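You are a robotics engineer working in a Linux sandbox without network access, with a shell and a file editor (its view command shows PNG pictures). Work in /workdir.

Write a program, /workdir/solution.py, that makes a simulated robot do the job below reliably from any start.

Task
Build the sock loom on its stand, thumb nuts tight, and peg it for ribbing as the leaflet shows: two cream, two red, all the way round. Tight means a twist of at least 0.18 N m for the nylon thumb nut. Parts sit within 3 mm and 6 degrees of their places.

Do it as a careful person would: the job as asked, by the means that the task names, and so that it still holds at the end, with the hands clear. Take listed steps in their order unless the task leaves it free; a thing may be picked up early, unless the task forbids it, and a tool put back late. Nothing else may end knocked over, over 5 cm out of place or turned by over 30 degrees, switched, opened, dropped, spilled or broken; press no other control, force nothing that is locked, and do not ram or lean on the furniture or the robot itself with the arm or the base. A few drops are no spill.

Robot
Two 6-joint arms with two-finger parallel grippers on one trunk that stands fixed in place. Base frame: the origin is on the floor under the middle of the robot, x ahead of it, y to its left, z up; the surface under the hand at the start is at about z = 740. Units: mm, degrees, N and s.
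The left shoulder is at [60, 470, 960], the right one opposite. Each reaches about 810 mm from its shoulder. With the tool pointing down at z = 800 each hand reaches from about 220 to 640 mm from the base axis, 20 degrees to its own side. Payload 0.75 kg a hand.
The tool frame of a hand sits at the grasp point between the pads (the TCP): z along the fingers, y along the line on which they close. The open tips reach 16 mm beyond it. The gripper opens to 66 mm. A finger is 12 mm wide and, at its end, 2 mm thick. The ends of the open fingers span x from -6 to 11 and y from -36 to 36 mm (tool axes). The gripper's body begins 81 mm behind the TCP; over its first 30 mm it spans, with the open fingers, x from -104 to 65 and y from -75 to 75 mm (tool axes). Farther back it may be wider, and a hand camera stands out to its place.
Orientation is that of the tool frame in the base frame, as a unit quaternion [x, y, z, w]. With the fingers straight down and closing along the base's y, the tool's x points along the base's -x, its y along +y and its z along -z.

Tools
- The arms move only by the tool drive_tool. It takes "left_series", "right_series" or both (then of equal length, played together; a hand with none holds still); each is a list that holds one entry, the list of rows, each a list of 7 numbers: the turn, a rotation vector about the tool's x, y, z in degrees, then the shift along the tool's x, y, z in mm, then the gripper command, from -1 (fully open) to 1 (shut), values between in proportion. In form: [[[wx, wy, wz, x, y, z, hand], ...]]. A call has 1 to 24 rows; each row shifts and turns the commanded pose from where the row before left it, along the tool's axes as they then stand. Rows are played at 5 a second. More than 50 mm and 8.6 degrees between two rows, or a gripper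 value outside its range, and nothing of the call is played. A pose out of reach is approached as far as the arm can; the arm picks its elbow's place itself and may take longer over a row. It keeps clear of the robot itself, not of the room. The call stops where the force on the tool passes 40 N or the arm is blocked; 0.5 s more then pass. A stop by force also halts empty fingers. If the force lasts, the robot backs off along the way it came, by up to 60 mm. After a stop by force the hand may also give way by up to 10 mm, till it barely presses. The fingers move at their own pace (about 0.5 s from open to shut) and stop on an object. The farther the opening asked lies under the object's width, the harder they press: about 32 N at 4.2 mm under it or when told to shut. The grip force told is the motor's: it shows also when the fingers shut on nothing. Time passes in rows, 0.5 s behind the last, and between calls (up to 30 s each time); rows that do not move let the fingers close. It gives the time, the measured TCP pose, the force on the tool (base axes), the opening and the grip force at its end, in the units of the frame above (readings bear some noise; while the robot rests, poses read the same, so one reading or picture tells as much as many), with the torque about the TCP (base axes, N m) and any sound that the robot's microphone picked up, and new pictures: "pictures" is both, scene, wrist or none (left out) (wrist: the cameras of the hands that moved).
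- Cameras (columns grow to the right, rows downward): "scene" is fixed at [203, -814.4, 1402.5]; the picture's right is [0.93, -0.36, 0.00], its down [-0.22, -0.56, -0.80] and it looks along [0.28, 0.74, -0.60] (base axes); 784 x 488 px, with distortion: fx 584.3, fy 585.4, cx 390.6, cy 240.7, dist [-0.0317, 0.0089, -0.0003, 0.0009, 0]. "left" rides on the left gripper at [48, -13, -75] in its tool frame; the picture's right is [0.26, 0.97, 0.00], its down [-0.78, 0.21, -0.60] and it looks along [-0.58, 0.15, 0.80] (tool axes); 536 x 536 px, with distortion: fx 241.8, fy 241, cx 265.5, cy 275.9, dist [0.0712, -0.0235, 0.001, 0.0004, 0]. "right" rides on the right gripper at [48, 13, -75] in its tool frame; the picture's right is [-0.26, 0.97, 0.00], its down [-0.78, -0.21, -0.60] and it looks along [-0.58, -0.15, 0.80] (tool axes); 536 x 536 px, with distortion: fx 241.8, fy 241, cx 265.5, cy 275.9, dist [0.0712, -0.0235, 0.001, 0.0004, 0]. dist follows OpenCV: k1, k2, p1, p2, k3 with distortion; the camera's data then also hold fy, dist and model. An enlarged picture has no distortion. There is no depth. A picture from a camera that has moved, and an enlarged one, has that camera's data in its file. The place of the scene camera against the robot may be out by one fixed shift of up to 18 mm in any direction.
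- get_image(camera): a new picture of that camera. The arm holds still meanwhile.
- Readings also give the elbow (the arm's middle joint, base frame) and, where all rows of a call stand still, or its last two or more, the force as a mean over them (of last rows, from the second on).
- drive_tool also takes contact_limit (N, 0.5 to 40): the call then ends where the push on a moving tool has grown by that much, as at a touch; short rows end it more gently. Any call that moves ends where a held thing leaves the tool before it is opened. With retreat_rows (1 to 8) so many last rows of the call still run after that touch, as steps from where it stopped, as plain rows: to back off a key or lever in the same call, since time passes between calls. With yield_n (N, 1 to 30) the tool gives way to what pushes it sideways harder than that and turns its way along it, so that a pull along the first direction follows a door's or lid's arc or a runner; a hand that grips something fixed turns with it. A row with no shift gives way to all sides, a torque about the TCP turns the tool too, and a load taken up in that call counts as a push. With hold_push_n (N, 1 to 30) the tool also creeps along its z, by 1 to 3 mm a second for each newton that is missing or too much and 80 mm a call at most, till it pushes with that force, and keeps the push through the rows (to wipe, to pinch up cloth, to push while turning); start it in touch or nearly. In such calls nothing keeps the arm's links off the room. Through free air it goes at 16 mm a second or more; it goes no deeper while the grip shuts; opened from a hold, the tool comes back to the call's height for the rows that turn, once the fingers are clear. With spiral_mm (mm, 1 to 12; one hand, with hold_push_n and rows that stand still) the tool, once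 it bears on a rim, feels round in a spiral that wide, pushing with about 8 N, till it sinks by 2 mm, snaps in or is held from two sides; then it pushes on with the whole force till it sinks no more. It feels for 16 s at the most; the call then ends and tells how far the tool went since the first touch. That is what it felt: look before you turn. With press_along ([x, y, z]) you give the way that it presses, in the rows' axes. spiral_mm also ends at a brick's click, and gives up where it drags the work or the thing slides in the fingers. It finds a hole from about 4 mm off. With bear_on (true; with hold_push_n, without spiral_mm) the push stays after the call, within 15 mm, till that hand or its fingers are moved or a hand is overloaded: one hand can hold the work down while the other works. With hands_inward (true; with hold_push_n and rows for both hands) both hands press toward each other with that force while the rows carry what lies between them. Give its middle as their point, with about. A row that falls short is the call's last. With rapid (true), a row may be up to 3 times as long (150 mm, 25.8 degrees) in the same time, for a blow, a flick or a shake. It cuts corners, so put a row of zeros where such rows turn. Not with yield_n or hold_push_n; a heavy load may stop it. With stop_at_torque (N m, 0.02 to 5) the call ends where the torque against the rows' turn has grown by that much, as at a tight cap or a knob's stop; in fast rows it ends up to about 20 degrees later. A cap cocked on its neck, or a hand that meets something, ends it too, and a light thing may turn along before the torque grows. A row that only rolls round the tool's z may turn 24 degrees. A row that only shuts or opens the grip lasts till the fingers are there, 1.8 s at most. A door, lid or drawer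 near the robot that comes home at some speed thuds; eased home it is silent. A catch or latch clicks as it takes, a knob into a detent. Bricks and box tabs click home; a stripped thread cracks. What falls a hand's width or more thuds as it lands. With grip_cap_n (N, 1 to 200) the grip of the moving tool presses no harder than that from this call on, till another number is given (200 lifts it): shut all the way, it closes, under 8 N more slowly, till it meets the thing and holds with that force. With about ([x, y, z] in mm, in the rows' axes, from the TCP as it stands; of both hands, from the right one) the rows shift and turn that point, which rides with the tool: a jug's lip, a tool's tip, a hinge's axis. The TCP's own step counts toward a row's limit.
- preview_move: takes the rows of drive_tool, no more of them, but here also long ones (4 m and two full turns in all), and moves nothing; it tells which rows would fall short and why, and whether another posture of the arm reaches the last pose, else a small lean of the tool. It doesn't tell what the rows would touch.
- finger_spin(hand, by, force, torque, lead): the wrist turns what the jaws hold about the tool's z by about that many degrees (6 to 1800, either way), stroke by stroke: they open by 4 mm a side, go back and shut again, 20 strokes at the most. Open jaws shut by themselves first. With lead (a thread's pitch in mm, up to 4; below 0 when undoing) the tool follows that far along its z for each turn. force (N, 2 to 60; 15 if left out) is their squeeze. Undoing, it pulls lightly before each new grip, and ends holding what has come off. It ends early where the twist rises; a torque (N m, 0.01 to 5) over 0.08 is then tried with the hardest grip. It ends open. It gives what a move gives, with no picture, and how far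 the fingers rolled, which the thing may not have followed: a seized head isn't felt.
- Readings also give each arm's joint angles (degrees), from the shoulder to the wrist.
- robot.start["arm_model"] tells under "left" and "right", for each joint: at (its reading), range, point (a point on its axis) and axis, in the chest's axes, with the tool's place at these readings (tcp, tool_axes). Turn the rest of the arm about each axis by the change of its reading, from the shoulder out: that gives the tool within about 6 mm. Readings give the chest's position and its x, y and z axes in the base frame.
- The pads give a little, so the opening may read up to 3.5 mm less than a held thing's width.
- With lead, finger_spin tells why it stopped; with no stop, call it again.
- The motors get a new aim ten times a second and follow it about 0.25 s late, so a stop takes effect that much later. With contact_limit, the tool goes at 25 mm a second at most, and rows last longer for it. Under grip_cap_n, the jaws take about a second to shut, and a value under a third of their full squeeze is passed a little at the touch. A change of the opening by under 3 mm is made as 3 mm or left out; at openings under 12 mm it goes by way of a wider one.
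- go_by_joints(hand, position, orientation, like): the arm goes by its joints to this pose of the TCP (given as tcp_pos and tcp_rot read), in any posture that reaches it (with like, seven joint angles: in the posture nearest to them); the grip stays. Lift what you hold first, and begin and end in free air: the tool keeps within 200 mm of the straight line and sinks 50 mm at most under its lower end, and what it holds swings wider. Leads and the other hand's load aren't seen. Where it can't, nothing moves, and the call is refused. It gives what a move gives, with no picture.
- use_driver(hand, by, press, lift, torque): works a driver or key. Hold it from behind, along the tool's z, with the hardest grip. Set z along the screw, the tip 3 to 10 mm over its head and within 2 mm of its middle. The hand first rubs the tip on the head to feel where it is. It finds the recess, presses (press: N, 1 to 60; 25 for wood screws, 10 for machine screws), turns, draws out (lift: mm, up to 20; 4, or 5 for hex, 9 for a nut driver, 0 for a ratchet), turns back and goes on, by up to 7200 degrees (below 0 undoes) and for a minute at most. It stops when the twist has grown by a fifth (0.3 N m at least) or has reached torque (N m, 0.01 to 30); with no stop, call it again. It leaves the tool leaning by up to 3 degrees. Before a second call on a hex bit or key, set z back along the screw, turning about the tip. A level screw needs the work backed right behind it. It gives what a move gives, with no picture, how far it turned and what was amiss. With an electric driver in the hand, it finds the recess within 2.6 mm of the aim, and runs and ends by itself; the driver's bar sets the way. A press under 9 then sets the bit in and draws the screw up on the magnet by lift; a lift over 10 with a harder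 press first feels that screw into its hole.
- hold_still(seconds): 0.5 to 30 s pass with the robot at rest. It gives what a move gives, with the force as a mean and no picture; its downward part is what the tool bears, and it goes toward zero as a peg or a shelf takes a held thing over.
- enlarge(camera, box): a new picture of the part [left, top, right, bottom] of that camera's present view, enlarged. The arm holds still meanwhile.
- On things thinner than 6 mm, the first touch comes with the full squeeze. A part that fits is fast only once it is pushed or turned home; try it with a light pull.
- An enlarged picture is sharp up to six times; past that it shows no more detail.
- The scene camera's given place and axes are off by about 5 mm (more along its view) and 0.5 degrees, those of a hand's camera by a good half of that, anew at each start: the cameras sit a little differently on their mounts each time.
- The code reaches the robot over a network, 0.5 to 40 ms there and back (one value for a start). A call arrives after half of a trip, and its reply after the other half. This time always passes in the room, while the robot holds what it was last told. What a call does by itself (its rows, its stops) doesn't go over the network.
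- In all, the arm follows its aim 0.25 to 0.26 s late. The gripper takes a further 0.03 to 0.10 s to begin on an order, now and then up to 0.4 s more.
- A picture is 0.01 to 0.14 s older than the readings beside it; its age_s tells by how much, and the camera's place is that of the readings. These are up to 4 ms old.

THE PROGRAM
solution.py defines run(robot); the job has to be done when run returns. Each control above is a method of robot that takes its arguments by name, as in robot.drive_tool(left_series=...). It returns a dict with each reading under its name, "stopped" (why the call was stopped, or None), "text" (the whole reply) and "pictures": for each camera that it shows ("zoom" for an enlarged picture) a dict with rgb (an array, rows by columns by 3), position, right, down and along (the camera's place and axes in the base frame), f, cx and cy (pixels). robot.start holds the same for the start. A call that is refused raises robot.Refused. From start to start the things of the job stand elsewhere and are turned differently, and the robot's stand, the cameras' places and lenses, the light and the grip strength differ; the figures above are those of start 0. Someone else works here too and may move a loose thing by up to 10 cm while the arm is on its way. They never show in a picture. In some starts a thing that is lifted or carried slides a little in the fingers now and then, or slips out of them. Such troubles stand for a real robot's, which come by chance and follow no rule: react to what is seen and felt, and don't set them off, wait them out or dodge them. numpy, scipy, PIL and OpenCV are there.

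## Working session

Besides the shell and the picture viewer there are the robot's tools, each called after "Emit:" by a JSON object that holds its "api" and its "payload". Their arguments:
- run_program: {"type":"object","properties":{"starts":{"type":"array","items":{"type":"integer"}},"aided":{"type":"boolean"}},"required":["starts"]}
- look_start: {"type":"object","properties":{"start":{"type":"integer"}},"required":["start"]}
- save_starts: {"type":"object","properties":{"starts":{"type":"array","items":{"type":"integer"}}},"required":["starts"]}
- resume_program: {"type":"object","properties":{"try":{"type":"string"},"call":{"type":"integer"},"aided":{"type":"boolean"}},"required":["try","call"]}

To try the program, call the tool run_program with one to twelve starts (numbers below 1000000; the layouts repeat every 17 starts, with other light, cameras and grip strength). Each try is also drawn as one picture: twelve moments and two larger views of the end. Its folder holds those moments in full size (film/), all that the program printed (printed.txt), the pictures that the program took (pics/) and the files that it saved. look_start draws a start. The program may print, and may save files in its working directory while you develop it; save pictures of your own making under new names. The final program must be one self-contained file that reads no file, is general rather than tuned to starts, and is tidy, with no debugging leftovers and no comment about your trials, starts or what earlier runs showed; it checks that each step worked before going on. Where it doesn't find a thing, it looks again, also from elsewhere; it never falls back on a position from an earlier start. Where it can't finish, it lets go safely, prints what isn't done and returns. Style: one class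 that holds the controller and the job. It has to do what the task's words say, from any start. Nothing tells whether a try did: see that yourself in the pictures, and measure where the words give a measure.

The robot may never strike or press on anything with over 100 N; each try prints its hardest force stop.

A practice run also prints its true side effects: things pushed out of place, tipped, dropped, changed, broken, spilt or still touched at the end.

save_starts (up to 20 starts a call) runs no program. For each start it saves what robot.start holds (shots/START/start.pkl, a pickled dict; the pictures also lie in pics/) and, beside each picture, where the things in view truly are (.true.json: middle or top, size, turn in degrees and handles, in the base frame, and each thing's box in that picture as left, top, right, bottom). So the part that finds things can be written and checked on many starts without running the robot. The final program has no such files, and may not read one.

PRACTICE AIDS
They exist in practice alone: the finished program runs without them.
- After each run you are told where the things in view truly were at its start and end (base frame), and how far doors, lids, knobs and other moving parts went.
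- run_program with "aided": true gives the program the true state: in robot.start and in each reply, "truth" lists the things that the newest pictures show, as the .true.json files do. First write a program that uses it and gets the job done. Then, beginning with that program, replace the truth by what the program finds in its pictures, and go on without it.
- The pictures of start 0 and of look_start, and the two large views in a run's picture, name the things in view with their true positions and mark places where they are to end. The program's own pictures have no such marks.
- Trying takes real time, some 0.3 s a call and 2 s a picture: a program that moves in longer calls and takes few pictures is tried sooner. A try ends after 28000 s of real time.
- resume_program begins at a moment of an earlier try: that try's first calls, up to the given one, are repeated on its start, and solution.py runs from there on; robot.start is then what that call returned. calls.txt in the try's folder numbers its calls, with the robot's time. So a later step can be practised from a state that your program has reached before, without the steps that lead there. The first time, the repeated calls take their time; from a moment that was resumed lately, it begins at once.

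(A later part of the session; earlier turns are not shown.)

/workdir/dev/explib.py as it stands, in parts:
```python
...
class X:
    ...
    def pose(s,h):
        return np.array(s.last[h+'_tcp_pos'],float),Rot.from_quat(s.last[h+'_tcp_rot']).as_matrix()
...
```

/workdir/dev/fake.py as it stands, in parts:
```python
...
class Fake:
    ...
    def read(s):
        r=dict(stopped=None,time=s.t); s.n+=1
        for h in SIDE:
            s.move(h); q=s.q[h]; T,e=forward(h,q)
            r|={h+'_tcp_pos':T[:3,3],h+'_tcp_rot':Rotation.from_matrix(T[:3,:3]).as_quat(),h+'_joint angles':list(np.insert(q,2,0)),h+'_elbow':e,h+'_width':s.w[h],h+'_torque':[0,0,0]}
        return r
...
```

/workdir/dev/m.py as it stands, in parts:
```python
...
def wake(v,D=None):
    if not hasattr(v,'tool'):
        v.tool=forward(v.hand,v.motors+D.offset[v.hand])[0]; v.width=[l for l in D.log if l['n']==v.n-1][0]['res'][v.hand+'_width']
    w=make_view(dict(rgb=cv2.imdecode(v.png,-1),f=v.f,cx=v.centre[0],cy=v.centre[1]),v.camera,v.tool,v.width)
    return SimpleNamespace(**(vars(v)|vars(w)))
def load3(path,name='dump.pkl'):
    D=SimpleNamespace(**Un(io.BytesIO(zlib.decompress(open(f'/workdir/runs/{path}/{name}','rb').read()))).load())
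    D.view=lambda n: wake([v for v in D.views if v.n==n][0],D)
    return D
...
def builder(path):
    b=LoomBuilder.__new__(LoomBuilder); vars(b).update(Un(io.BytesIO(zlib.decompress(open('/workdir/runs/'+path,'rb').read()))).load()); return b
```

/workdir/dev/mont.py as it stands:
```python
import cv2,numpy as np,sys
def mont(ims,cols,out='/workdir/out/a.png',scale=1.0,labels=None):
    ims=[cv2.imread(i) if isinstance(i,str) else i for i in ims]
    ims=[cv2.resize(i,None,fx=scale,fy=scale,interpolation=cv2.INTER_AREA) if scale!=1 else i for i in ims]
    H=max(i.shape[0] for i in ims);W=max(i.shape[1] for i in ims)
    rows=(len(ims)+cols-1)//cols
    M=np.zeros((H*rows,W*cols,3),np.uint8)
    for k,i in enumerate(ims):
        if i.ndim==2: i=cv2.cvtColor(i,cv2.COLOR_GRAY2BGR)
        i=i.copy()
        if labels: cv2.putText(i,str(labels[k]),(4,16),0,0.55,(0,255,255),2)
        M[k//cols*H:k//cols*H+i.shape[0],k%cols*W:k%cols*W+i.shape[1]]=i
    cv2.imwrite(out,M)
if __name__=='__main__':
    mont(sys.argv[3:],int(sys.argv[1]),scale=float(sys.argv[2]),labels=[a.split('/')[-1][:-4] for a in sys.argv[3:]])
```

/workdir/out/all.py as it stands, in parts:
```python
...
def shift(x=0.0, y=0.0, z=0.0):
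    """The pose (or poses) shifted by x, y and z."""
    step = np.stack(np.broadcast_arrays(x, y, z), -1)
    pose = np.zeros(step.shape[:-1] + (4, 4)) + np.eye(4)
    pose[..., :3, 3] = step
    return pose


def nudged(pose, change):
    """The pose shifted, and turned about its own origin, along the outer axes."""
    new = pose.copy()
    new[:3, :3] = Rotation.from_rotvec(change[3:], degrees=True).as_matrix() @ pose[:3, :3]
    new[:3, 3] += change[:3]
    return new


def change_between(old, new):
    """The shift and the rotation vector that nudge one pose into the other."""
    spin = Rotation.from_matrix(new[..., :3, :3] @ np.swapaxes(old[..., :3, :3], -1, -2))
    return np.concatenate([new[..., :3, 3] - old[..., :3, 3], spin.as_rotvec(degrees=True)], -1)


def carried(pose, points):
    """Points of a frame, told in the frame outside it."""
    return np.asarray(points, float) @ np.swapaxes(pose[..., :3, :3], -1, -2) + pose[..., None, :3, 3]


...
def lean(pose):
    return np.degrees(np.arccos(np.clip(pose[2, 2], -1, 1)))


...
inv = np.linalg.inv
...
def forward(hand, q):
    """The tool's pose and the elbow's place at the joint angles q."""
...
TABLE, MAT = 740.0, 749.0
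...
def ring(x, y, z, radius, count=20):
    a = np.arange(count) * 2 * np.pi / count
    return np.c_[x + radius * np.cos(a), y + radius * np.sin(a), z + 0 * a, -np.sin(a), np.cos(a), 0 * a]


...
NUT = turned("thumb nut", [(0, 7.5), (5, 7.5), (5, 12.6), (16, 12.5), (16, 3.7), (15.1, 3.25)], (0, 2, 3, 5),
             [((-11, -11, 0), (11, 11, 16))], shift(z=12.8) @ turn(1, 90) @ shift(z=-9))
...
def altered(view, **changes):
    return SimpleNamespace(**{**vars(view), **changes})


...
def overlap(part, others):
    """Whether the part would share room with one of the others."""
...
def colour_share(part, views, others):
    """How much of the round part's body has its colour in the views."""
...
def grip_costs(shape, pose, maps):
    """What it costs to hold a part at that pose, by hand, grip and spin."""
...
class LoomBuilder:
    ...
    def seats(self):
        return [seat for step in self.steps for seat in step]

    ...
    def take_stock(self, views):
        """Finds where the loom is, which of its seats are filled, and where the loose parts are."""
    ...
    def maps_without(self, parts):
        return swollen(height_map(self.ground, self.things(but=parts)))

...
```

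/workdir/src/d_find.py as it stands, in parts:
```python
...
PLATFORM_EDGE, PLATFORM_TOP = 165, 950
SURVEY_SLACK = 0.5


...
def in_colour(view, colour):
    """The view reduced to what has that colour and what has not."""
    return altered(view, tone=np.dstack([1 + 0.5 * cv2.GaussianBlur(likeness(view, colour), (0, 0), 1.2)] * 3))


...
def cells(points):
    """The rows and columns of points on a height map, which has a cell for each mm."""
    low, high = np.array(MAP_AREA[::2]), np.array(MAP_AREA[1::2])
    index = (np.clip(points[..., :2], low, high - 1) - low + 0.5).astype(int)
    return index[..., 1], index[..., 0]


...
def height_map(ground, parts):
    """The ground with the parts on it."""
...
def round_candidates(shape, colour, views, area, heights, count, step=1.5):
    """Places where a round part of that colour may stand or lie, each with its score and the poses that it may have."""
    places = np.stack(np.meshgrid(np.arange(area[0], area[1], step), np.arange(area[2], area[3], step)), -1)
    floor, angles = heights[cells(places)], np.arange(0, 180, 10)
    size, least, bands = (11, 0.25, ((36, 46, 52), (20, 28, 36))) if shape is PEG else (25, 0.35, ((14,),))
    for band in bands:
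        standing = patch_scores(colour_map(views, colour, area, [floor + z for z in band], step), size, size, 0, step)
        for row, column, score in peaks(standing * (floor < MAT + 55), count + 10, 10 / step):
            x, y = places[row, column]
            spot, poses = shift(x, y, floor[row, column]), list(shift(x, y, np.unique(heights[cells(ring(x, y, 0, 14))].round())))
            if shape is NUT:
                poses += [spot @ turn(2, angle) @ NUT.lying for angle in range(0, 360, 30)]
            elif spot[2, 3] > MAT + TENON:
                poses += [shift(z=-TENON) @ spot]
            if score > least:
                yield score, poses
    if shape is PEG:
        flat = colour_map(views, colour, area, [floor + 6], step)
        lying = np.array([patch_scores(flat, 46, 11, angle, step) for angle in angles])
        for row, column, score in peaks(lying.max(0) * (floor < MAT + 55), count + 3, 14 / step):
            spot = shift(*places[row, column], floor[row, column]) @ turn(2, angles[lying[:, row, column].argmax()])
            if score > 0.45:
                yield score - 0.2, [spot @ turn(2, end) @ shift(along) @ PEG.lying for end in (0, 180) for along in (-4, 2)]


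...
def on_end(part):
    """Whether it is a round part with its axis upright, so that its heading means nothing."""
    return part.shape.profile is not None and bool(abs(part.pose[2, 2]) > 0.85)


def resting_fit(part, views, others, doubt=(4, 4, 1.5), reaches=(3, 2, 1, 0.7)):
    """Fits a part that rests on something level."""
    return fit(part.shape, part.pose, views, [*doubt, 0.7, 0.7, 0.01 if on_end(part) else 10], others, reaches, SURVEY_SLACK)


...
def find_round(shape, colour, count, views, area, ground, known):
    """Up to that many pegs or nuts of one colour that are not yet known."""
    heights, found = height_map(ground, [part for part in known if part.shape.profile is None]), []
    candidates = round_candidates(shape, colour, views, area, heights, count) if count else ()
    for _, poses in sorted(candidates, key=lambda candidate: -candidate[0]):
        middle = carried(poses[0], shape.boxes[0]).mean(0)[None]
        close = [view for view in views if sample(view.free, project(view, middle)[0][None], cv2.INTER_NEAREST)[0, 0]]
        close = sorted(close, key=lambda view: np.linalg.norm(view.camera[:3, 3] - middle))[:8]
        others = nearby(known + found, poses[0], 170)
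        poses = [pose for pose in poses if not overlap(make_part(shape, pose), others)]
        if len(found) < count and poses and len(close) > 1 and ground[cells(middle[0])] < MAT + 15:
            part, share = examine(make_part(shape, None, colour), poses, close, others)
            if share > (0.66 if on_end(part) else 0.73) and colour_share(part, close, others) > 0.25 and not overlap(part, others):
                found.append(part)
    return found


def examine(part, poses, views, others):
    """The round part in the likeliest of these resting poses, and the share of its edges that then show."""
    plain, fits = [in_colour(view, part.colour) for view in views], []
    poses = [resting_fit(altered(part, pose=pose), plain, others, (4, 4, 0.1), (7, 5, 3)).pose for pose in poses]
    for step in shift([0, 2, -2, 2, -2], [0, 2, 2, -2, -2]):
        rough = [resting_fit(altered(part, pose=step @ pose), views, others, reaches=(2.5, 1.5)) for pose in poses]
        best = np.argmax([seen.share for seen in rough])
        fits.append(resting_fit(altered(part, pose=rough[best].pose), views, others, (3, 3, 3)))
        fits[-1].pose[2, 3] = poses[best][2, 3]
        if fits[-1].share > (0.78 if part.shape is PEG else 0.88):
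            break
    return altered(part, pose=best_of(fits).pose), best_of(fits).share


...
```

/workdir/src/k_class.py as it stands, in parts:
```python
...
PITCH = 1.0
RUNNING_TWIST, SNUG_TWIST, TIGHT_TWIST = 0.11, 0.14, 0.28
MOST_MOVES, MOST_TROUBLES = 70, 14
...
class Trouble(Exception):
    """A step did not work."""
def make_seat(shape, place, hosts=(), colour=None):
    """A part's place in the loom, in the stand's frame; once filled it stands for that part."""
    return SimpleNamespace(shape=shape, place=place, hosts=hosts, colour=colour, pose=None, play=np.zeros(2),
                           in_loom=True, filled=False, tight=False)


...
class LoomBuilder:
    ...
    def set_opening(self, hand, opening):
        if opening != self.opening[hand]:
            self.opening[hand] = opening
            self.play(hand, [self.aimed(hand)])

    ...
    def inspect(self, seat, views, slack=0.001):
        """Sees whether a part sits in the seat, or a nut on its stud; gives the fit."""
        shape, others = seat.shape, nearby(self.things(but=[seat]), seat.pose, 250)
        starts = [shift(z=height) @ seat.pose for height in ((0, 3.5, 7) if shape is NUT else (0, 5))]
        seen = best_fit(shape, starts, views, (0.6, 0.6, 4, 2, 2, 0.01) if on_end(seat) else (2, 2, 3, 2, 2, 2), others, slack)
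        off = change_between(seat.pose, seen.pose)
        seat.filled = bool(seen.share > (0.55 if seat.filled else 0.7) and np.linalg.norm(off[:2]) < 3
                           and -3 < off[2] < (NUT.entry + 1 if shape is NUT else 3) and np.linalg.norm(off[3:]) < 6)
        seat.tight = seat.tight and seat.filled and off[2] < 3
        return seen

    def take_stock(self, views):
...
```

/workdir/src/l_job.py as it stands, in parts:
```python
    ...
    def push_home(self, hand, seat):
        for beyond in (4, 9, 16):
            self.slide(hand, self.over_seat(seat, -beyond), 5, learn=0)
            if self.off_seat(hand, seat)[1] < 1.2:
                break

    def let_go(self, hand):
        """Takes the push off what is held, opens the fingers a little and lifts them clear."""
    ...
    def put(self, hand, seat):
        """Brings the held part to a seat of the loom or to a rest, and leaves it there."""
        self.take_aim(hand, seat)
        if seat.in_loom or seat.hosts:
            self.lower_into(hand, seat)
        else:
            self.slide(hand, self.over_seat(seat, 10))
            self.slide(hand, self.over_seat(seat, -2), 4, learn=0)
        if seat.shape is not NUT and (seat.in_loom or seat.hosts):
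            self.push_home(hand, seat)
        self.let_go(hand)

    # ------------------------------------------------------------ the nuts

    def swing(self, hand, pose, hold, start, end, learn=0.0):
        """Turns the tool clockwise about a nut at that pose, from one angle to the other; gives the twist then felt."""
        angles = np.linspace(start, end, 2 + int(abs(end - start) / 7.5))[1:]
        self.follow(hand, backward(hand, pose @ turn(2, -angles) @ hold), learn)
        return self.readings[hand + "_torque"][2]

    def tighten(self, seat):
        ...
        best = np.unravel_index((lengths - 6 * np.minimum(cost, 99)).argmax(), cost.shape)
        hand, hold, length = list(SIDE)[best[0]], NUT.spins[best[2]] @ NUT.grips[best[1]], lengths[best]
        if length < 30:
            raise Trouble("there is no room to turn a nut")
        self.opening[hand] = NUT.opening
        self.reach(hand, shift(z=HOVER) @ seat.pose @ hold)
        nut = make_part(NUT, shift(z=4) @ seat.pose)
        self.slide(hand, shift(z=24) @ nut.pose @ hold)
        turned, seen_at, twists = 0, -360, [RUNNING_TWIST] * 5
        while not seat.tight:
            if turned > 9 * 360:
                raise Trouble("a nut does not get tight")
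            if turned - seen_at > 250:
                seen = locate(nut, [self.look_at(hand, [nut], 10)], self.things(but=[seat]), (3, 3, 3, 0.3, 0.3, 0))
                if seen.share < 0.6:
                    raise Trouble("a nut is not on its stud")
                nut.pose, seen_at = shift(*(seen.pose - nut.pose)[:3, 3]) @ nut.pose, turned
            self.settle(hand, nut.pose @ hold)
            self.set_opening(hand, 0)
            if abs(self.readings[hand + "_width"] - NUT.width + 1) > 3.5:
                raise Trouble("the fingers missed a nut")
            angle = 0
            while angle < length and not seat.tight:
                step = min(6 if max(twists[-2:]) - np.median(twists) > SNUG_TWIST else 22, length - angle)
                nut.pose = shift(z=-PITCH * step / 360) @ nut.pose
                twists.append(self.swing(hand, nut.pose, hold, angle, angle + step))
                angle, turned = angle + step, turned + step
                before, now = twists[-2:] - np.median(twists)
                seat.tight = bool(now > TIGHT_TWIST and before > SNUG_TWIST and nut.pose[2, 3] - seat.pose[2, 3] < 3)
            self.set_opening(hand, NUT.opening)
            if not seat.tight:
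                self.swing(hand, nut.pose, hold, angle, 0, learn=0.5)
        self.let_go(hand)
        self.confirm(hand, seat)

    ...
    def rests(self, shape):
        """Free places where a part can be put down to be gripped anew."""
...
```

```bash
cd /workdir; cat dev/sum.py; ls runs | tail -15; grep -n -E "TIGHTEN|LAST|TROUBLE|CONFIRM False|STOCK" runs/023_start50/log.txt | cut -c1-220; for r in 34 35 38 39 42 45 50; do echo $r; awk '/TIGHTEN/{n=0} /stroke/{n++; z=$4" "$3} /LAST/{print n, z, $0}' runs/023_start$r/log.txt; done
```

```text
import sys,re
for run in sys.argv[1:]:
    print('==',run); cur=None
    def flush():
        if cur: print(cur[0],'|',' '.join(cur[1]))
    for l in open(f'/workdir/runs/{run}/log.txt'):
        l=l.rstrip()
        if l.startswith(('MOVE','TIGHTEN')):
            flush(); l=re.sub(r'\s+',' ',l); l=re.sub(r' grip .*','',l).replace('MOVE ','').replace('. ',' ').replace('.]',']').replace('tilt ','/'); cur=[l,[]]
        elif l.startswith(('STOCK','END','CRASH','ADJUST')):
            flush(); cur=None
            if not l.startswith('ADJUST'): print(' '.join(l.split()[:11]))
        elif cur is None:
            if l.startswith('TROUBLE'): print(l[:100])
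        elif l.startswith('    off'): cur[1].append('o'+l.split()[-1].strip(']['))
        elif l.startswith('    fit loom'): cur[1].append('L'+l.split()[3].lstrip('0'))
        elif 'CONFIRM' in l: cur[1].append('OK' if 'True' in l else 'NO')
        elif l.startswith('TROUBLE'): cur[1].append('!!'+l[8:].split('<')[0][:50]+'<'+l.split('<')[1])
        elif 'LAST' in l: cur[1].append(' '.join(l.split()[-4:]))
        elif 'SOUND' in l: cur[1].append(l[-60:])
    flush()
020_start3
021_start3
022_start17
022_start18
022_start19
022_start21
022_start27
022_start33
023_start34
023_start35
023_start38
023_start39
023_start42
023_start45
023_start50
8:STOCK n=86 t=110 cpu=51 .. .. .... ...... ...... stan(389,-78,749) 0.3 peg (371,-353,750) 20 rail(471,-353,748) rail(527,-241,748) cros(466,83,749) cros(342,179,749) pegR(338,-491,749) pegR(424,-241,749) pegR(452,-488,
160:TIGHTEN n=230 t=336 [425.  -2. 798.]
185:  LAST right 9 13 18 41 42
228:TIGHTEN n=454 t=653 [ 425. -153.  797.]
248:  LAST right 16 16 13 15 15 14 14 27 15 40 43
249:TIGHTEN n=610 t=873 [ 423. -157.  795.]
252:TROUBLE stopped in row 3 (right hand): the held thing left the tool; the commanded pose is now the measured one < play < play < follow < swing < swing < tighten < tighten
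254:  LAST right 52 36 39 30 24 52 44 36 31
273:STOCK n=681 t=937 cpu=49 xx xx Tx.. ...... ...... stan(380,-90,748) -5.6 peg (370,-353,750) 14 pegR(434,-335,749) pegR(452,-488,749) pegR(426,-440,749) pegR(438,-529,745)L90 pegR(338,-491,749) pegR(424,-241,749) peg(
274:TIGHTEN n=681 t=937 [ 409. -168.  796.]
279:  LAST right 46 46
308:TIGHTEN n=719 t=1022 [352. -11. 797.]
328:  LAST left 11 12 16 14 11 15 17 17 31 37 43
357:TIGHTEN n=901 t=1271 [ 337. -162.  798.]
377:  LAST right 11 9 14 13 8 9 21 29 33 40 55
719:STOCK n=1391 t=1934 cpu=29 xx xx TTTT xxxxxx xxxxxx stan(380,-94,749) -5.2 peg (370,-353,750) 0
34
16 13 z=1.7   LAST left 14 29 33 24 10 48 55
13 21 z=-1.0   LAST right 17 23 43 45
7 9 z=1.4   LAST left 9 6 14 13 8 13 25 41 50
7 17 z=1.7   LAST right 11 14 15 18 16 20 27 46 48
35
7 14 z=1.6   LAST left 10 17 7 18 15 15 20 22 32 36 41 46
19 12 z=0.7   LAST left 15 24 44 54
7 15 z=1.3   LAST left 12 4 13 10 5 12 15 33 33 21 12 48 45
7 13 z=1.3   LAST right 17 11 13 20 9 9 11 9 18 35 40 50
38
7 11 z=1.8   LAST left 13 12 11 11 13 14 14 22 40 45
16 11 z=0.7   LAST right 20 24 43 51
7 6 z=-0.1   LAST left 18 11 8 11 16 13 9 11 26 18 28 40
7 13 z=1.2   LAST right 5 14 15 9 9 15 12 16 31 26 29 10 15 53 51
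39
7 13 z=0.7   LAST left 12 10 15 9 13 15 21 47 46
7 14 z=1.2   LAST right 9 10 3 8 14 18 22 41 47
7 15 z=1.4   LAST left 18 10 12 12 15 19 29 25 32 35 43
7 17 z=0.1   LAST right 18 11 8 15 9 16 24 26 50 57
42
7 10 z=1.5   LAST left 14 10 14 9 9 16 24 40 46
13 13 z=0.7   LAST left 16 31 37 42
7 7 z=0.7   LAST left 9 13 10 13 13 18 24 33 36 41
7 10 z=1.5   LAST left 10 6 14 13 7 9 19 41 41
45
12 12 z=1.7   LAST left 11 10 11 22 45 54
7 18 z=1.5   LAST right 12 7 14 12 16 15 27 25 32 34 21 8 49 54
7 7 z=1.7   LAST left 12 9 8 9 13 15 25 20 29 34 36 44
7 8 z=-0.1   LAST right 14 10 12 5 15 11 21 39 47
50
13 11 z=-0.2   LAST right 9 13 18 41 42
7 14 z=1.1   LAST right 16 16 13 15 15 14 14 27 15 40 43
0 14 z=1.1   LAST right 52 36 39 30 24 52 44 36 31
0 14 z=1.1   LAST right 46 46
7 10 z=2.0   LAST left 11 12 16 14 11 15 17 17 31 37 43
7 16 z=0.5   LAST right 11 9 14 13 8 9 21 29 33 40 55
```

```bash
cd /workdir; cp -r src out/src_bak3; python3 - <<'E'
import re
def sub(f,a,b):
    s=open(f).read(); assert s.count(a)==1,(f,a,s.count(a)); open(f,'w').write(s.replace(a,b))
# inspect
sub('src/k_class.py','''        seat.filled = bool(seen.share > (0.55 if seat.filled else 0.7) and np.linalg.norm(off[:2]) < 3
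                           and -3 < off[2] < (NUT.entry + 1 if shape is NUT else 3) and np.linalg.norm(off[3:]) < 6)
        seat.tight = seat.tight and seat.filled and off[2] < 3
        return seen
''','''        to_fill, to_stay = (0.55, 0.45) if on_end(seat) else (0.7, 0.55)
        seat.filled = seat.tight or bool(
            seen.share > (to_stay if seat.filled else to_fill) and np.linalg.norm(off[:2]) < 3
            and -3 < off[2] < (NUT.entry + 1 if shape is NUT else 3) and np.linalg.norm(off[3:]) < 6)
        return seen
''')
sub('src/k_class.py','in_loom=True, filled=False, tight=False)','in_loom=True, filled=False, turned=0, tight=False)')
sub('src/l_job.py','''        turned, seen_at, twists = 0, -360, [RUNNING_TWIST] * 5
        while not seat.tight:
            if turned > 9 * 360:
                raise Trouble("a nut does not get tight")
            if turned - seen_at > 250:
''','''        first, seen_at, twists, firm = seat.turned, -360, [RUNNING_TWIST] * 5, False
        while not firm:
            if seat.turned - first > 9 * 360:
                raise Trouble("a nut does not get tight")
            if seat.turned - seen_at > 250:
''')
sub('src/l_job.py','@ nut.pose, turned\n','@ nut.pose, seat.turned\n')
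sub('src/l_job.py','''            while angle < length and not seat.tight:
                step = min(6 if max(twists[-2:]) - np.median(twists) > SNUG_TWIST else 22, length - angle)
''','''            while angle < length and not firm:
                running = min(np.median(twists), MOST_RUNNING_TWIST)
                step = min(6 if max(twists[-2:]) - running > SNUG_TWIST else 22, length - angle)
''')
sub('src/l_job.py','''                angle, turned = angle + step, turned + step
                before, now = twists[-2:] - np.median(twists)
                seat.tight = bool(now > TIGHT_TWIST and before > SNUG_TWIST and nut.pose[2, 3] - seat.pose[2, 3] < 3)
            self.set_opening(hand, NUT.opening)
            if not seat.tight:
                self.swing(hand, nut.pose, hold, angle, 0, learn=0.5)
        self.let_go(hand)
''','''                angle, seat.turned = angle + step, seat.turned + step
                firm = twists[-1] - running > TIGHT_TWIST and twists[-2] - running > SNUG_TWIST
            self.set_opening(hand, NUT.opening)
            if not firm:
                self.swing(hand, nut.pose, hold, angle, 0, learn=0.5)
        if seat.turned < 4 * 360 and nut.pose[2, 3] - seat.pose[2, 3] > 3:
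            raise Trouble("a nut jams before it is down")
        seat.tight = True
        self.let_go(hand)
''')
sub('src/k_class.py','RUNNING_TWIST, SNUG_TWIST, TIGHT_TWIST = 0.11, 0.14, 0.28','RUNNING_TWIST, MOST_RUNNING_TWIST = 0.11, 0.2\nSNUG_TWIST, TIGHT_TWIST = 0.14, 0.28')
sub('src/l_job.py','''            self.push_home(hand, seat)
        self.let_go(hand)
''','''            self.push_home(hand, seat)
        seat.turned = 0
        self.let_go(hand)
''')
# phantom
sub('src/d_find.py','''            spot, poses = shift(x, y, floor[row, column]), list(shift(x, y, np.unique(heights[cells(ring(x, y, 0, 14))].round())))
''','''            spot, levels = shift(x, y, floor[row, column]), np.unique(heights[cells(ring(x, y, 0, 14))].round())
            poses = list(shift(x, y, levels[levels < HIGHEST_REST]))
''')
s=open('src/d_find.py').read().replace('(floor < MAT + 55)','(floor < HIGHEST_REST)').replace('SURVEY_SLACK = 0.5\n','HIGHEST_REST = MAT + 55\nSURVEY_SLACK = 0.5\n'); open('src/d_find.py','w').write(s)
sub('src/d_find.py','            if score > least:\n','            if score > least and poses:\n')
sub('src/d_find.py','''def examine(part, poses, views, others):
    """The round part in the likeliest of these resting poses, and the share of its edges that then show."""
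    plain, fits = [in_colour(view, part.colour) for view in views], []
    poses = [resting_fit(altered(part, pose=pose), plain, others, (4, 4, 0.1), (7, 5, 3)).pose for pose in poses]
''','''def rested(shape, pose, rest):
    """The pose with the height and the lean of a pose in which the part rests."""
    middle = shift(*shape.boxes[0].mean(0))
    return nudged(rest @ middle, change_between(rest @ middle, pose @ middle) * [1, 1, 0, 0, 0, 1]) @ inv(middle)


def examine(part, rests, views, others):
    """The round part in the likeliest of these resting poses, and the share of its edges that then show."""
    plain, fits = [in_colour(view, part.colour) for view in views], []
    poses = [resting_fit(altered(part, pose=rest), plain, others, (4, 4, 0.1), (7, 5, 3)).pose for rest in rests]
''')
sub('src/d_find.py','        fits[-1].pose[2, 3] = poses[best][2, 3]\n','        fits[-1].pose = rested(part.shape, fits[-1].pose, rests[best])\n')
E
cat dev/g8.py; cat dev/m.py | head -60; cat dev/g6.py; cat dev/d4.py
```

```text
exec(open('/workdir/dev/m.py').read())
for ck in ('023_start39/ck1070.pkl','023_start39/ck1123.pkl'):
    b=builder(ck); p=[p for p in b.loose if p.colour=='pale'][0]
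    print(p.pose.round(2)); maps=b.maps_without([p])
    c=grip_costs(PEG,p.pose,maps); print(c.min(2).round(1))
    c=grip_costs(PEG,p.pose,swollen(b.ground)); print('no others',c.min(2).round(1))
    c=grip_costs(PEG,p.pose,swollen(b.ground*0)); print('no ground',c.min(2).round(1))
    r,cc=cells(p.pose[:3,3]); print(b.ground[r,cc-20:cc+60:4])
import sys,glob,pickle,json,time; sys.path.insert(0,'/workdir/dev')
open('/workdir/out/all.py','w').write(''.join(open(_f).read() for _f in sorted(glob.glob('/workdir/src/[a-y]_*.py')))); exec(compile(open('/workdir/out/all.py').read(),'/workdir/out/all.py','exec'))
from mont import mont
np.set_printoptions(precision=2,suppress=True,linewidth=170)
def overlay(view,items,others=(),sc=1,im=None):
    if im is None: im=cv2.resize(view.rgb[:,:,::-1],None,fx=sc,fy=sc,interpolation=cv2.INTER_CUBIC)
    for shape,pose,*col in items:
        for p in visible_edges(view,shape,pose,others)[1]:
            cv2.circle(im,tuple(int(a) for a in np.round(((p+.5)*sc-.5)*8)),6,col[0] if col else (0,255,255),-1,cv2.LINE_AA,3)
    return im
def undist(p):
    K=np.array([[p['f'],0,p['cx']],[0,p['fy'],p['cy']],[0,0,1]]); N=K.copy(); N[1,1]=p['f']
    return dict(p,rgb=cv2.undistort(p['rgb'],K,np.array(p['dist'],float),None,N))
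def load(path):
    D=SimpleNamespace(**pickle.load(open(f'/workdir/runs/{path}/dump.pkl','rb')))
    for v in D.views: v.outlines_only=False; v.likeness={}; v.tone=cv2.GaussianBlur(v.rgb.astype(np.float32)+25,(0,0),0.8)
    return D
def alltruth(D):
    out={}
    for l in D.log:
        for t in l['res'].get('truth') or []: out[(t['name'],tuple(t['centre']))]=t
    return list(out.values())
def load2(s):
    D=load(f'009_start{s}')
    for v in D.views: v.camera=forward(v.hand,v.motors+D.offset[v.hand])[0]@D.mount[v.hand]
    T=alltruth(D); A=[];B=[]
    for t in T:
        if t['name'] in('loom rail','loom cross bar'):
            p=min(D.parts[2:],key=lambda p:np.linalg.norm(p.pose[:2,3]-t['centre'][:2])); A.append(t['centre'][:2]);B.append(p.pose[:2,3])
    M=cv2.estimateAffinePartial2D(np.array(A,'f4'),np.array(B,'f4'),method=cv2.LMEDS)[0]
    for t in T: t['xy']=M@np.r_[t['centre'][:2],1]
    D.T=T; D.V=D.views[D.nsurvey:]
    for h in SIDE:
        M=np.vstack([sample(tint(v.rgb),px)[0][sample(v.free,px,0)[0]>0] for v in D.views[:D.nsurvey] if v.hand==h for px in [project(v,carried(D.stand.pose,frame(112,-130,130,0)[:,:3]))[0][None]]])
        for v in D.views:
            if v.hand==h: v.mat_tint=np.median(M,0)
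    for p,sh in zip(D.parts,(STAND,HOLDER,RAIL,RAIL,BAR,BAR)): p.shape=sh; p.colour=None
    return D
import io,zlib
SHAPES={s.name:s for s in (STAND,BAR,RAIL,HOLDER,PEG,NUT)}
class Pk(pickle.Pickler):
    def persistent_id(s,o): return o.name if any(o is v for v in SHAPES.values()) else None
class Un(pickle.Unpickler):
    def persistent_load(s,n): return SHAPES[n]
def wake(v,D=None):
    if not hasattr(v,'tool'):
        v.tool=forward(v.hand,v.motors+D.offset[v.hand])[0]; v.width=[l for l in D.log if l['n']==v.n-1][0]['res'][v.hand+'_width']
    w=make_view(dict(rgb=cv2.imdecode(v.png,-1),f=v.f,cx=v.centre[0],cy=v.centre[1]),v.camera,v.tool,v.width)
    return SimpleNamespace(**(vars(v)|vars(w)))
def load3(path,name='dump.pkl'):
    D=SimpleNamespace(**Un(io.BytesIO(zlib.decompress(open(f'/workdir/runs/{path}/{name}','rb').read()))).load())
    D.view=lambda n: wake([v for v in D.views if v.n==n][0],D)
    return D
def showfits(D,ns,cols=3,scale=.6):
    ims=[]
    for n in ns:
        v=D.view(n); im=v.rgb[:,:,::-1].copy()
        for f in D.fits:
            if f[0]==n: overlay(v if f[6] is None else altered(v,free=v.between),[(f[1],f[3],(0,255,255) if f[6] is None else (255,128,0))],f[4],im=im)
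        ims.append(im)
exec(open('/workdir/dev/fake.py').read())
locate=lambda part,*a,**k: SimpleNamespace(pose=part.pose,share=.9,count=300)
best_fit=lambda shape,starts,*a,**k: SimpleNamespace(pose=starts[0],share=.9,count=300)
fit=lambda shape,start,*a,**k: SimpleNamespace(pose=start,share=.9,count=300)
colour_share=lambda *a: RED
for run in sys.argv[1:]:
    b=faked(run+'/ck86.pkl'); t=time.time()
    def tighten(seat): seat.tight=True
    b.tighten=tighten
    ta,tk,ap=b.take_aim,b.take,b.approach
    def take_aim(h,seat):
        n=b.robot.n; ta(h,seat); print(seat.shape.name[:3]+('' if seat.in_loom else '*')+str(b.robot.n-n),end=' ')
    def take(m): b.robot.grab=m.part.shape.width-1; tk(m)
    def approach(m):
        global RED; RED=m.part.colour=='red'; return ap(m)
    b.take_aim,b.take,b.approach=take_aim,take,approach
    try:
        while b.work(): pass
    except Trouble as e: print('TROUBLE',e); b.back_off()
    print(run,b.undone(),b.robot.n,round(b.robot.t),round(time.time()-t))
exec(open('/workdir/dev/m.py').read())
for s in map(int,sys.argv[1:]):
    b=LoomBuilder(SimpleNamespace(start=pickle.load(open(f'/workdir/shots/{s}/start.pkl','rb'))))
    b.ground,b.area,known=Un(io.BytesIO(zlib.decompress(open(f'/workdir/out/known{s}.pkl','rb').read()))).load()
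    b.place_loom(known[0].pose); b.holder,b.loose=known[1],known[2:]; o=f'{s}:'; t=time.time()
    for step in b.steps:
        o+=' |'; n=0
        while any(not x.filled for x in step) and n<14:
            n+=1
            try: m=b.choose([x for x in step if not x.filled])
            except Trouble as e:
                o+=f' !!{e} {[(p.pose[:3,3].round(),round(lean(p.pose))) for p in b.loose if p.shape is step[0].shape and p.colour==step[0].colour]}'
                for x in step: x.filled=True
                break
            o+=f" {m.hand[0]}{m.cost:.0f}/{180-lean(m.part.pose@m.take):.0f}"+('' if m.seat.in_loom else '>H' if m.seat.hosts else '>L' if lean(m.seat.pose)>45 else '>M')
            b.loose=[p for p in b.loose if p is not m.part]
            if m.seat.in_loom: m.seat.filled=True
            else: b.loose.append(make_part(m.part.shape,m.seat.pose,m.part.colour))
        if step[0].shape is NUT:
            for seat in step:
                cost = grip_costs(NUT, seat.pose, b.maps_without([seat])); lengths = stroke_lengths(cost)
                best = np.unravel_index((lengths - 6 * np.minimum(cost, 99)).argmax(), cost.shape); o+=f' T{"lr"[best[0]]}{best[1]}:{lengths[best]}'
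    print(o,round(time.time()-t))
```

```bash
cd /workdir; sed -n 60,100p dev/m.py; cat > dev/g9.py <<'E'
exec(open('/workdir/dev/m.py').read())
import re,os
for run in sys.argv[1:]:
    D=load3(run)
    for l in open(f'/workdir/runs/{run}/log.txt'):
        if not l.startswith('STOCK'): continue
        n=int(re.search(r'n=(\d+)',l)[1])
        if not os.path.exists(f'/workdir/runs/{run}/ck{n}.pkl'): continue
        b=builder(f'{run}/ck{n}.pkl'); old=list(b.loose); fill=[s.filled for s in b.seats()]
        for s in b.seats(): s.turned=0
        vs=[]
        for v in D.views[::-1]:
            if v.n>n: continue
            if abs(v.f/b.lens[v.hand][0]-D.views[[w.n for w in D.views].index(n)].f/b.lens[D.views[[w.n for w in D.views].index(n)].hand][0])>0.02: break
            vs.append(v)
        vs=[wake(v,D) for v in vs[::-1]]
        for v in vs: v.camera=forward(v.hand,v.motors+b.offset[v.hand])[0]@b.mount[v.hand]; v.wood_warmth=b.wood_warmth; v.mat_tint=b.mat_tint[v.hand]
        t=time.time(); b.take_stock(vs)
        o=f'{run} n={n} v={len(vs)} {len(old)}->{len(b.loose)} {"" if fill==[s.filled for s in b.seats()] else "FILL DIFF"}'
        mid=lambda p: carried(p.pose,p.shape.boxes[0]).mean(0)
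        for p in b.loose:
            d=min([np.linalg.norm(mid(p)-mid(q)) for q in old if q.shape is p.shape]+[99])
            if d>1.5: o+=f' [{p.shape.name} {mid(p).round()} L{lean(p.pose):.0f} d{d:.1f}]'
            if p.shape.profile is not None and not on_end(p):
                c=grip_costs(p.shape,p.pose,b.maps_without([p])).min(); o+=f' c{c:.0f}'
        print(o,round(time.time()-t),flush=True)
E
(python3 dev/g9.py 023_start39 023_start34 023_start35 023_start38 > out/g9a.txt 2>&1 &  python3 dev/g9.py 023_start42 023_start45 023_start50 022_start27 022_start19 > out/g9b.txt 2>&1; wait); cat out/g9a.txt out/g9b.txt
```

```text
        ims.append(im)
    mont(ims,cols,scale=scale,labels=ns)
def builder(path):
    b=LoomBuilder.__new__(LoomBuilder); vars(b).update(Un(io.BytesIO(zlib.decompress(open('/workdir/runs/'+path,'rb').read()))).load()); return b
Still running in the background as job /tmp/bash_jobs.1000/15c98bb3f768 (pid 6527).
```

```bash
cd /workdir; cat out/g9a.txt out/g9b.txt; ps aux | grep g9 | head
```

```text
023_start39 n=86 v=32 20->20  [peg [ 661. -283.  746.] L88 d2.9] c6 30
023_start39 n=1070 v=32 7->7  [peg [ 660. -283.  746.] L88 d2.4] c6 41
023_start39 n=1123 v=64 7->7  c9 109
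023_start34 n=86 v=32 20->19  37
023_start35 n=86 v=32 20->20  31
023_start35 n=222 v=32 17->17  [peg [ 468. -180.  774.] L0 d45.0] 47
023_start35 n=1113 v=32 11->11  61
023_start38 n=86 v=32 20->20  c2 30
023_start38 n=169 v=32 18->18  42
023_start38 n=1251 v=32 7->7  c10 65
023_start42 n=86 v=32 20->20  c1 c1 31
023_start45 n=86 v=32 20->20  c1 c1 25
023_start45 n=484 v=32 14->14  c1 c1 47
023_start45 n=918 v=32 13->13  [peg [ 368. -468.  766.] L0 d9.0] c1 c1 71
023_start50 n=86 v=32 20->20  c1 27
023_start50 n=681 v=32 14->14  c1 44
022_start27 n=86 v=32 20->20  c2 31
022_start27 n=210 v=32 20->20  c2 34
022_start27 n=300 v=32 19->19  c2 35
022_start27 n=370 v=32 19->19  c2 33
022_start27 n=440 v=32 19->19  c2 29
022_start27 n=753 v=32 15->15  c2 36
022_start27 n=1199 v=32 13->13  c0 62
022_start27 n=1579 v=32 6->6  35
022_start27 n=1680 v=32 4->4  39
022_start19 n=86 v=32 20->20  28
022_start19 n=179 v=32 19->18  37
022_start19 n=263 v=32 19->19  34
022_start19 n=331 v=32 17->17  [peg [ 648. -204.  774.] L0 d1.8] 56
022_start19 n=399 v=32 7->8  [peg [ 511. -126.  774.] L0 d99.0] 53
022_start19 n=467 v=32 19->19  29
022_start19 n=535 v=32 17->16  45
022_start19 n=610 v=32 17->17  29
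022_start19 n=1363 v=32 13->13  39
022_start19 n=1425 v=32 13->13  [thumb nut [710. 344. 747.] L0 d2.6] 35
022_start19 n=1480 v=32 11->11  43
022_start19 n=1532 v=64 13->13  73
Traceback (most recent call last):
  File "/workdir/dev/g9.py", line 18, in <module>
    t=time.time(); b.take_stock(vs)
                   ~~~~~~~~~~~~^^^^
  File "/workdir/out/all.py", line 1139, in take_stock
    self.find_loom(views)
    ~~~~~~~~~~~~~~^^^^^^^
  File "/workdir/out/all.py", line 1121, in find_loom
    raise Trouble("the loom is not to be seen")
Trouble: the loom is not to be seen
agent     6800  0.0  0.0   4320  2644 ?        S    21:31   0:00 grep g9
```

```bash
cd /workdir; cat > dev/g10.py <<'E'
exec(open('/workdir/dev/m.py').read())
def survey(run,n):
    D=load3(run); b=builder(f'{run}/ck{n}.pkl')
    for s in b.seats(): s.turned=0
    vs=[wake(v,D) for v in D.views if v.n<=n][-32:]
    for v in vs: v.camera=forward(v.hand,v.motors+b.offset[v.hand])[0]@b.mount[v.hand]; v.wood_warmth=b.wood_warmth; v.mat_tint=b.mat_tint[v.hand]
    return b,vs
if __name__=='__main__' and len(sys.argv)>2:
    b,vs=survey(sys.argv[1],int(sys.argv[2])); old=list(b.loose)
    _ex=examine
    def examine(part,rests,views,others):
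        p,s=_ex(part,rests,views,others); print(p.shape.name,p.colour,p.pose[:3,3].round(),round(lean(p.pose)),'share %.2f col %.2f'%(s,colour_share(p,views,others)),overlap(p,others),[r[2,3] for r in rests][:3]); return p,s
    b.take_stock(vs)
    mid=lambda p: carried(p.pose,p.shape.boxes[0]).mean(0)
    for q in old:
        d=min([np.linalg.norm(mid(p)-mid(q)) for p in b.loose if q.shape is p.shape]+[99])
        if d>1.5: print('OLD',q.shape.name,q.colour,q.pose[:3,3].round(),d)
E
(python3 dev/g10.py 023_start34 86 > out/g9a.txt 2>&1 & python3 dev/g10.py 023_start45 918 > out/g9b.txt 2>&1; wait); cat out/g9a.txt; echo; cat out/g9b.txt
```

```text
peg red [ 467. -437.  748.] 0 share 0.72 col 0.99 False [np.float64(748.0)]
peg red [ 572. -441.  748.] 0 share 0.74 col 0.96 False [np.float64(748.0)]
peg red [ 532. -390.  748.] 0 share 0.78 col 0.94 False [np.float64(748.0)]
peg red [ 525. -298.  748.] 0 share 0.79 col 1.00 False [np.float64(748.0)]
peg red [ 677. -202.  748.] 0 share 0.74 col 1.00 False [np.float64(739.0), np.float64(748.0)]
peg red [ 680. -366.  748.] 0 share 0.79 col 1.00 False [np.float64(739.0), np.float64(748.0)]
peg pale [ 528. -445.  748.] 0 share 0.76 col 0.99 False [np.float64(748.0)]
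peg pale [ 424. -277.  748.] 0 share 0.78 col 0.61 False [np.float64(748.0), np.float64(770.0)]
peg pale [ 523. -184.  748.] 0 share 0.79 col 0.83 False [np.float64(748.0)]
peg pale [ 663. -167.  748.] 0 share 0.66 col 0.89 False [np.float64(748.0)]
peg pale [ 696. -195.  739.] 0 share 0.36 col 1.00 False [np.float64(739.0), np.float64(748.0), np.float64(763.0)]
peg pale [ 533. -261.  748.] 0 share 0.76 col 0.57 False [np.float64(748.0)]
peg pale [ 530. -337.  748.] 0 share 0.78 col 0.42 False [np.float64(748.0)]
peg pale [343. 369. 748.] 0 share 0.38 col 0.98 False [np.float64(748.0)]
peg pale [352. 376. 748.] 0 share 0.36 col 0.96 False [np.float64(748.0)]
peg pale [ 739. -255.  798.] 0 share 0.40 col 0.48 False [np.float64(739.0), np.float64(798.0)]
peg pale [343. 369. 748.] 0 share 0.40 col 0.98 False [np.float64(748.0)]
peg pale [ 650. -165.  748.] 0 share 0.48 col 0.64 False [np.float64(748.0)]
peg pale [348. 328. 765.] 0 share 0.32 col 0.69 False [np.float64(779.0), np.float64(764.8455200195312)]
peg pale [349. 318. 765.] 0 share 0.32 col 0.74 False [np.float64(779.0), np.float64(764.8455200195312)]
peg pale [ 694. -193.  772.] 0 share 0.35 col 0.28 False [np.float64(739.0), np.float64(748.0), np.float64(763.0)]
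peg pale [ 750. -256.  739.] 0 share 0.39 col 0.81 False [np.float64(739.0)]
peg pale [ 662. -167.  748.] 0 share 0.55 col 0.89 False [np.float64(748.0)]
peg pale [ 774. -258.  739.] 0 share 0.41 col 0.83 False [np.float64(739.0)]
peg pale [ 688. -215.  763.] 0 share 0.42 col 0.65 False [np.float64(739.0), np.float64(748.0), np.float64(763.0)]
peg pale [353. 375. 748.] 0 share 0.36 col 0.95 False [np.float64(748.0)]
peg pale [608. 399. 748.] 0 share 0.43 col 0.88 False [np.float64(748.0)]
peg pale [ 709. -136.  786.] 88 share 0.24 col 0.98 False [np.float64(785.9062266586093), np.float64(785.9062266586093), np.float64(785.9062266586093)]
peg pale [ 752. -256.  739.] 0 share 0.39 col 0.98 False [np.float64(739.0)]
peg pale [343. 366. 748.] 0 share 0.46 col 0.96 False [np.float64(748.0)]
peg pale [ 786. -270.  739.] 0 share 0.34 col 1.00 False [np.float64(739.0)]
peg pale [332. 272. 765.] 0 share 0.22 col 0.55 False [np.float64(779.0), np.float64(789.0), np.float64(764.7984008789062)]
peg pale [ 709. -200.  768.] 88 share 0.41 col 1.00 False [np.float64(768.3062510726718), np.float64(768.3062510726718), np.float64(768.3062510726718)]
peg pale [ 715. -147.  768.] 88 share 0.41 col 1.00 False [np.float64(768.3062510726718), np.float64(768.3062510726718), np.float64(768.3062510726718)]
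thumb nut pale [621. 337. 748.] 0 share 0.98 col 1.00 False [np.float64(748.0), np.float64(760.7171752929687), np.float64(760.7171752929687)]
thumb nut pale [556. 360. 748.] 0 share 0.99 col 1.00 False [np.float64(748.0), np.float64(760.7171752929687), np.float64(760.7171752929687)]
thumb nut pale [352. 367. 748.] 0 share 0.98 col 1.00 False [np.float64(748.0), np.float64(760.7171752929687), np.float64(760.7171752929687)]
thumb nut pale [616. 406. 748.] 0 share 0.99 col 1.00 False [np.float64(748.0), np.float64(760.7171752929687), np.float64(760.7171752929687)]
OLD peg pale [ 664. -167.  748.] 37.2493708169998

peg red [ 398. -175.  748.] 0 share 0.86 col 0.96 False [np.float64(748.0)]
peg red [ 368. -468.  739.] 0 share 0.83 col 0.99 False [np.float64(739.0), np.float64(748.0)]
peg red [ 469. -399.  748.] 0 share 0.84 col 0.98 False [np.float64(748.0)]
peg red [ 598. -331.  748.] 0 share 0.91 col 1.00 False [np.float64(748.0)]
peg red [ 365. -260.  754.] 88 share 0.84 col 0.98 False [np.float64(753.7968516586093), np.float64(753.7968516586093), np.float64(753.7968516586093)]
peg red [ 590. -376.  748.] 0 share 0.91 col 1.00 False [np.float64(748.0)]
peg pale [ 365. -389.  748.] 0 share 0.80 col 1.00 False [np.float64(748.0), np.float64(769.0)]
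peg pale [ 362. -433.  748.] 0 share 0.86 col 1.00 False [np.float64(748.0)]
peg pale [ 435. -454.  748.] 0 share 0.80 col 1.00 False [np.float64(748.0)]
peg pale [ 366. -342.  754.] 88 share 0.93 col 0.94 False [np.float64(753.7968516586093), np.float64(753.7968516586093), np.float64(753.7968516586093)]
peg pale [ 473. -214.  748.] 0 share 0.84 col 0.82 False [np.float64(748.0)]
peg pale [ 458. -309.  748.] 0 share 0.81 col 0.40 False [np.float64(748.0), np.float64(769.0)]
thumb nut pale [321. 127. 748.] 0 share 0.97 col 1.00 False [np.float64(748.0), np.float64(761.007763671875), np.float64(761.007763671875)]
OLD peg red [ 368. -468.  748.] 9.026437655593517
```

```bash
cd /workdir; python3 - <<'E'
def sub(f,a,b):
    s=open(f).read(); assert s.count(a)==1,(f,a,s.count(a)); open(f,'w').write(s.replace(a,b))
sub('src/d_find.py','''    """Up to that many pegs or nuts of one colour that are not yet known."""
    heights, found = height_map(ground, [part for part in known if part.shape.profile is None]), []
''','''    """Up to that many pegs or nuts of one colour that are not yet known; where none shows well, the likeliest one."""
    heights, found = height_map(ground, [part for part in known if part.shape.profile is None]), []
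    likeliest, its_margin = [], -0.14
''')
sub('src/d_find.py','''            if share > (0.66 if on_end(part) else 0.73) and colour_share(part, close, others) > 0.25 and not overlap(part, others):
                found.append(part)
    return found
''','''            margin = share - (0.66 if on_end(part) else 0.73)
            if margin > its_margin and colour_share(part, close, others) > 0.25 and not overlap(part, others):
                if margin > 0:
                    found.append(part)
                else:
                    likeliest, its_margin = [part], margin
    return found or likeliest
''')
E
dev/mk.sh; python3 dev/g6.py 023_start34 2>&1 | tail -3; python3 -c "import ast;ast.parse(open('/workdir/solution.py').read())"; cat dev/mk.sh
```

```text
cro1 cro*1 cro3 rai3 rai2 thu1 thu*1 thu1 thu1 thu1 peg1 peg1 peg1 peg1 peg1 peg1 peg1 peg1 peg1 peg1 peg1 peg3 023_start34 [] 361 547 16
#!/bin/sh
cd /workdir; cat src/[a-y]_*.py src/z_dev.py "$@" > solution.py; python3 -c "import ast;ast.parse(open('/workdir/solution.py').read())"
```

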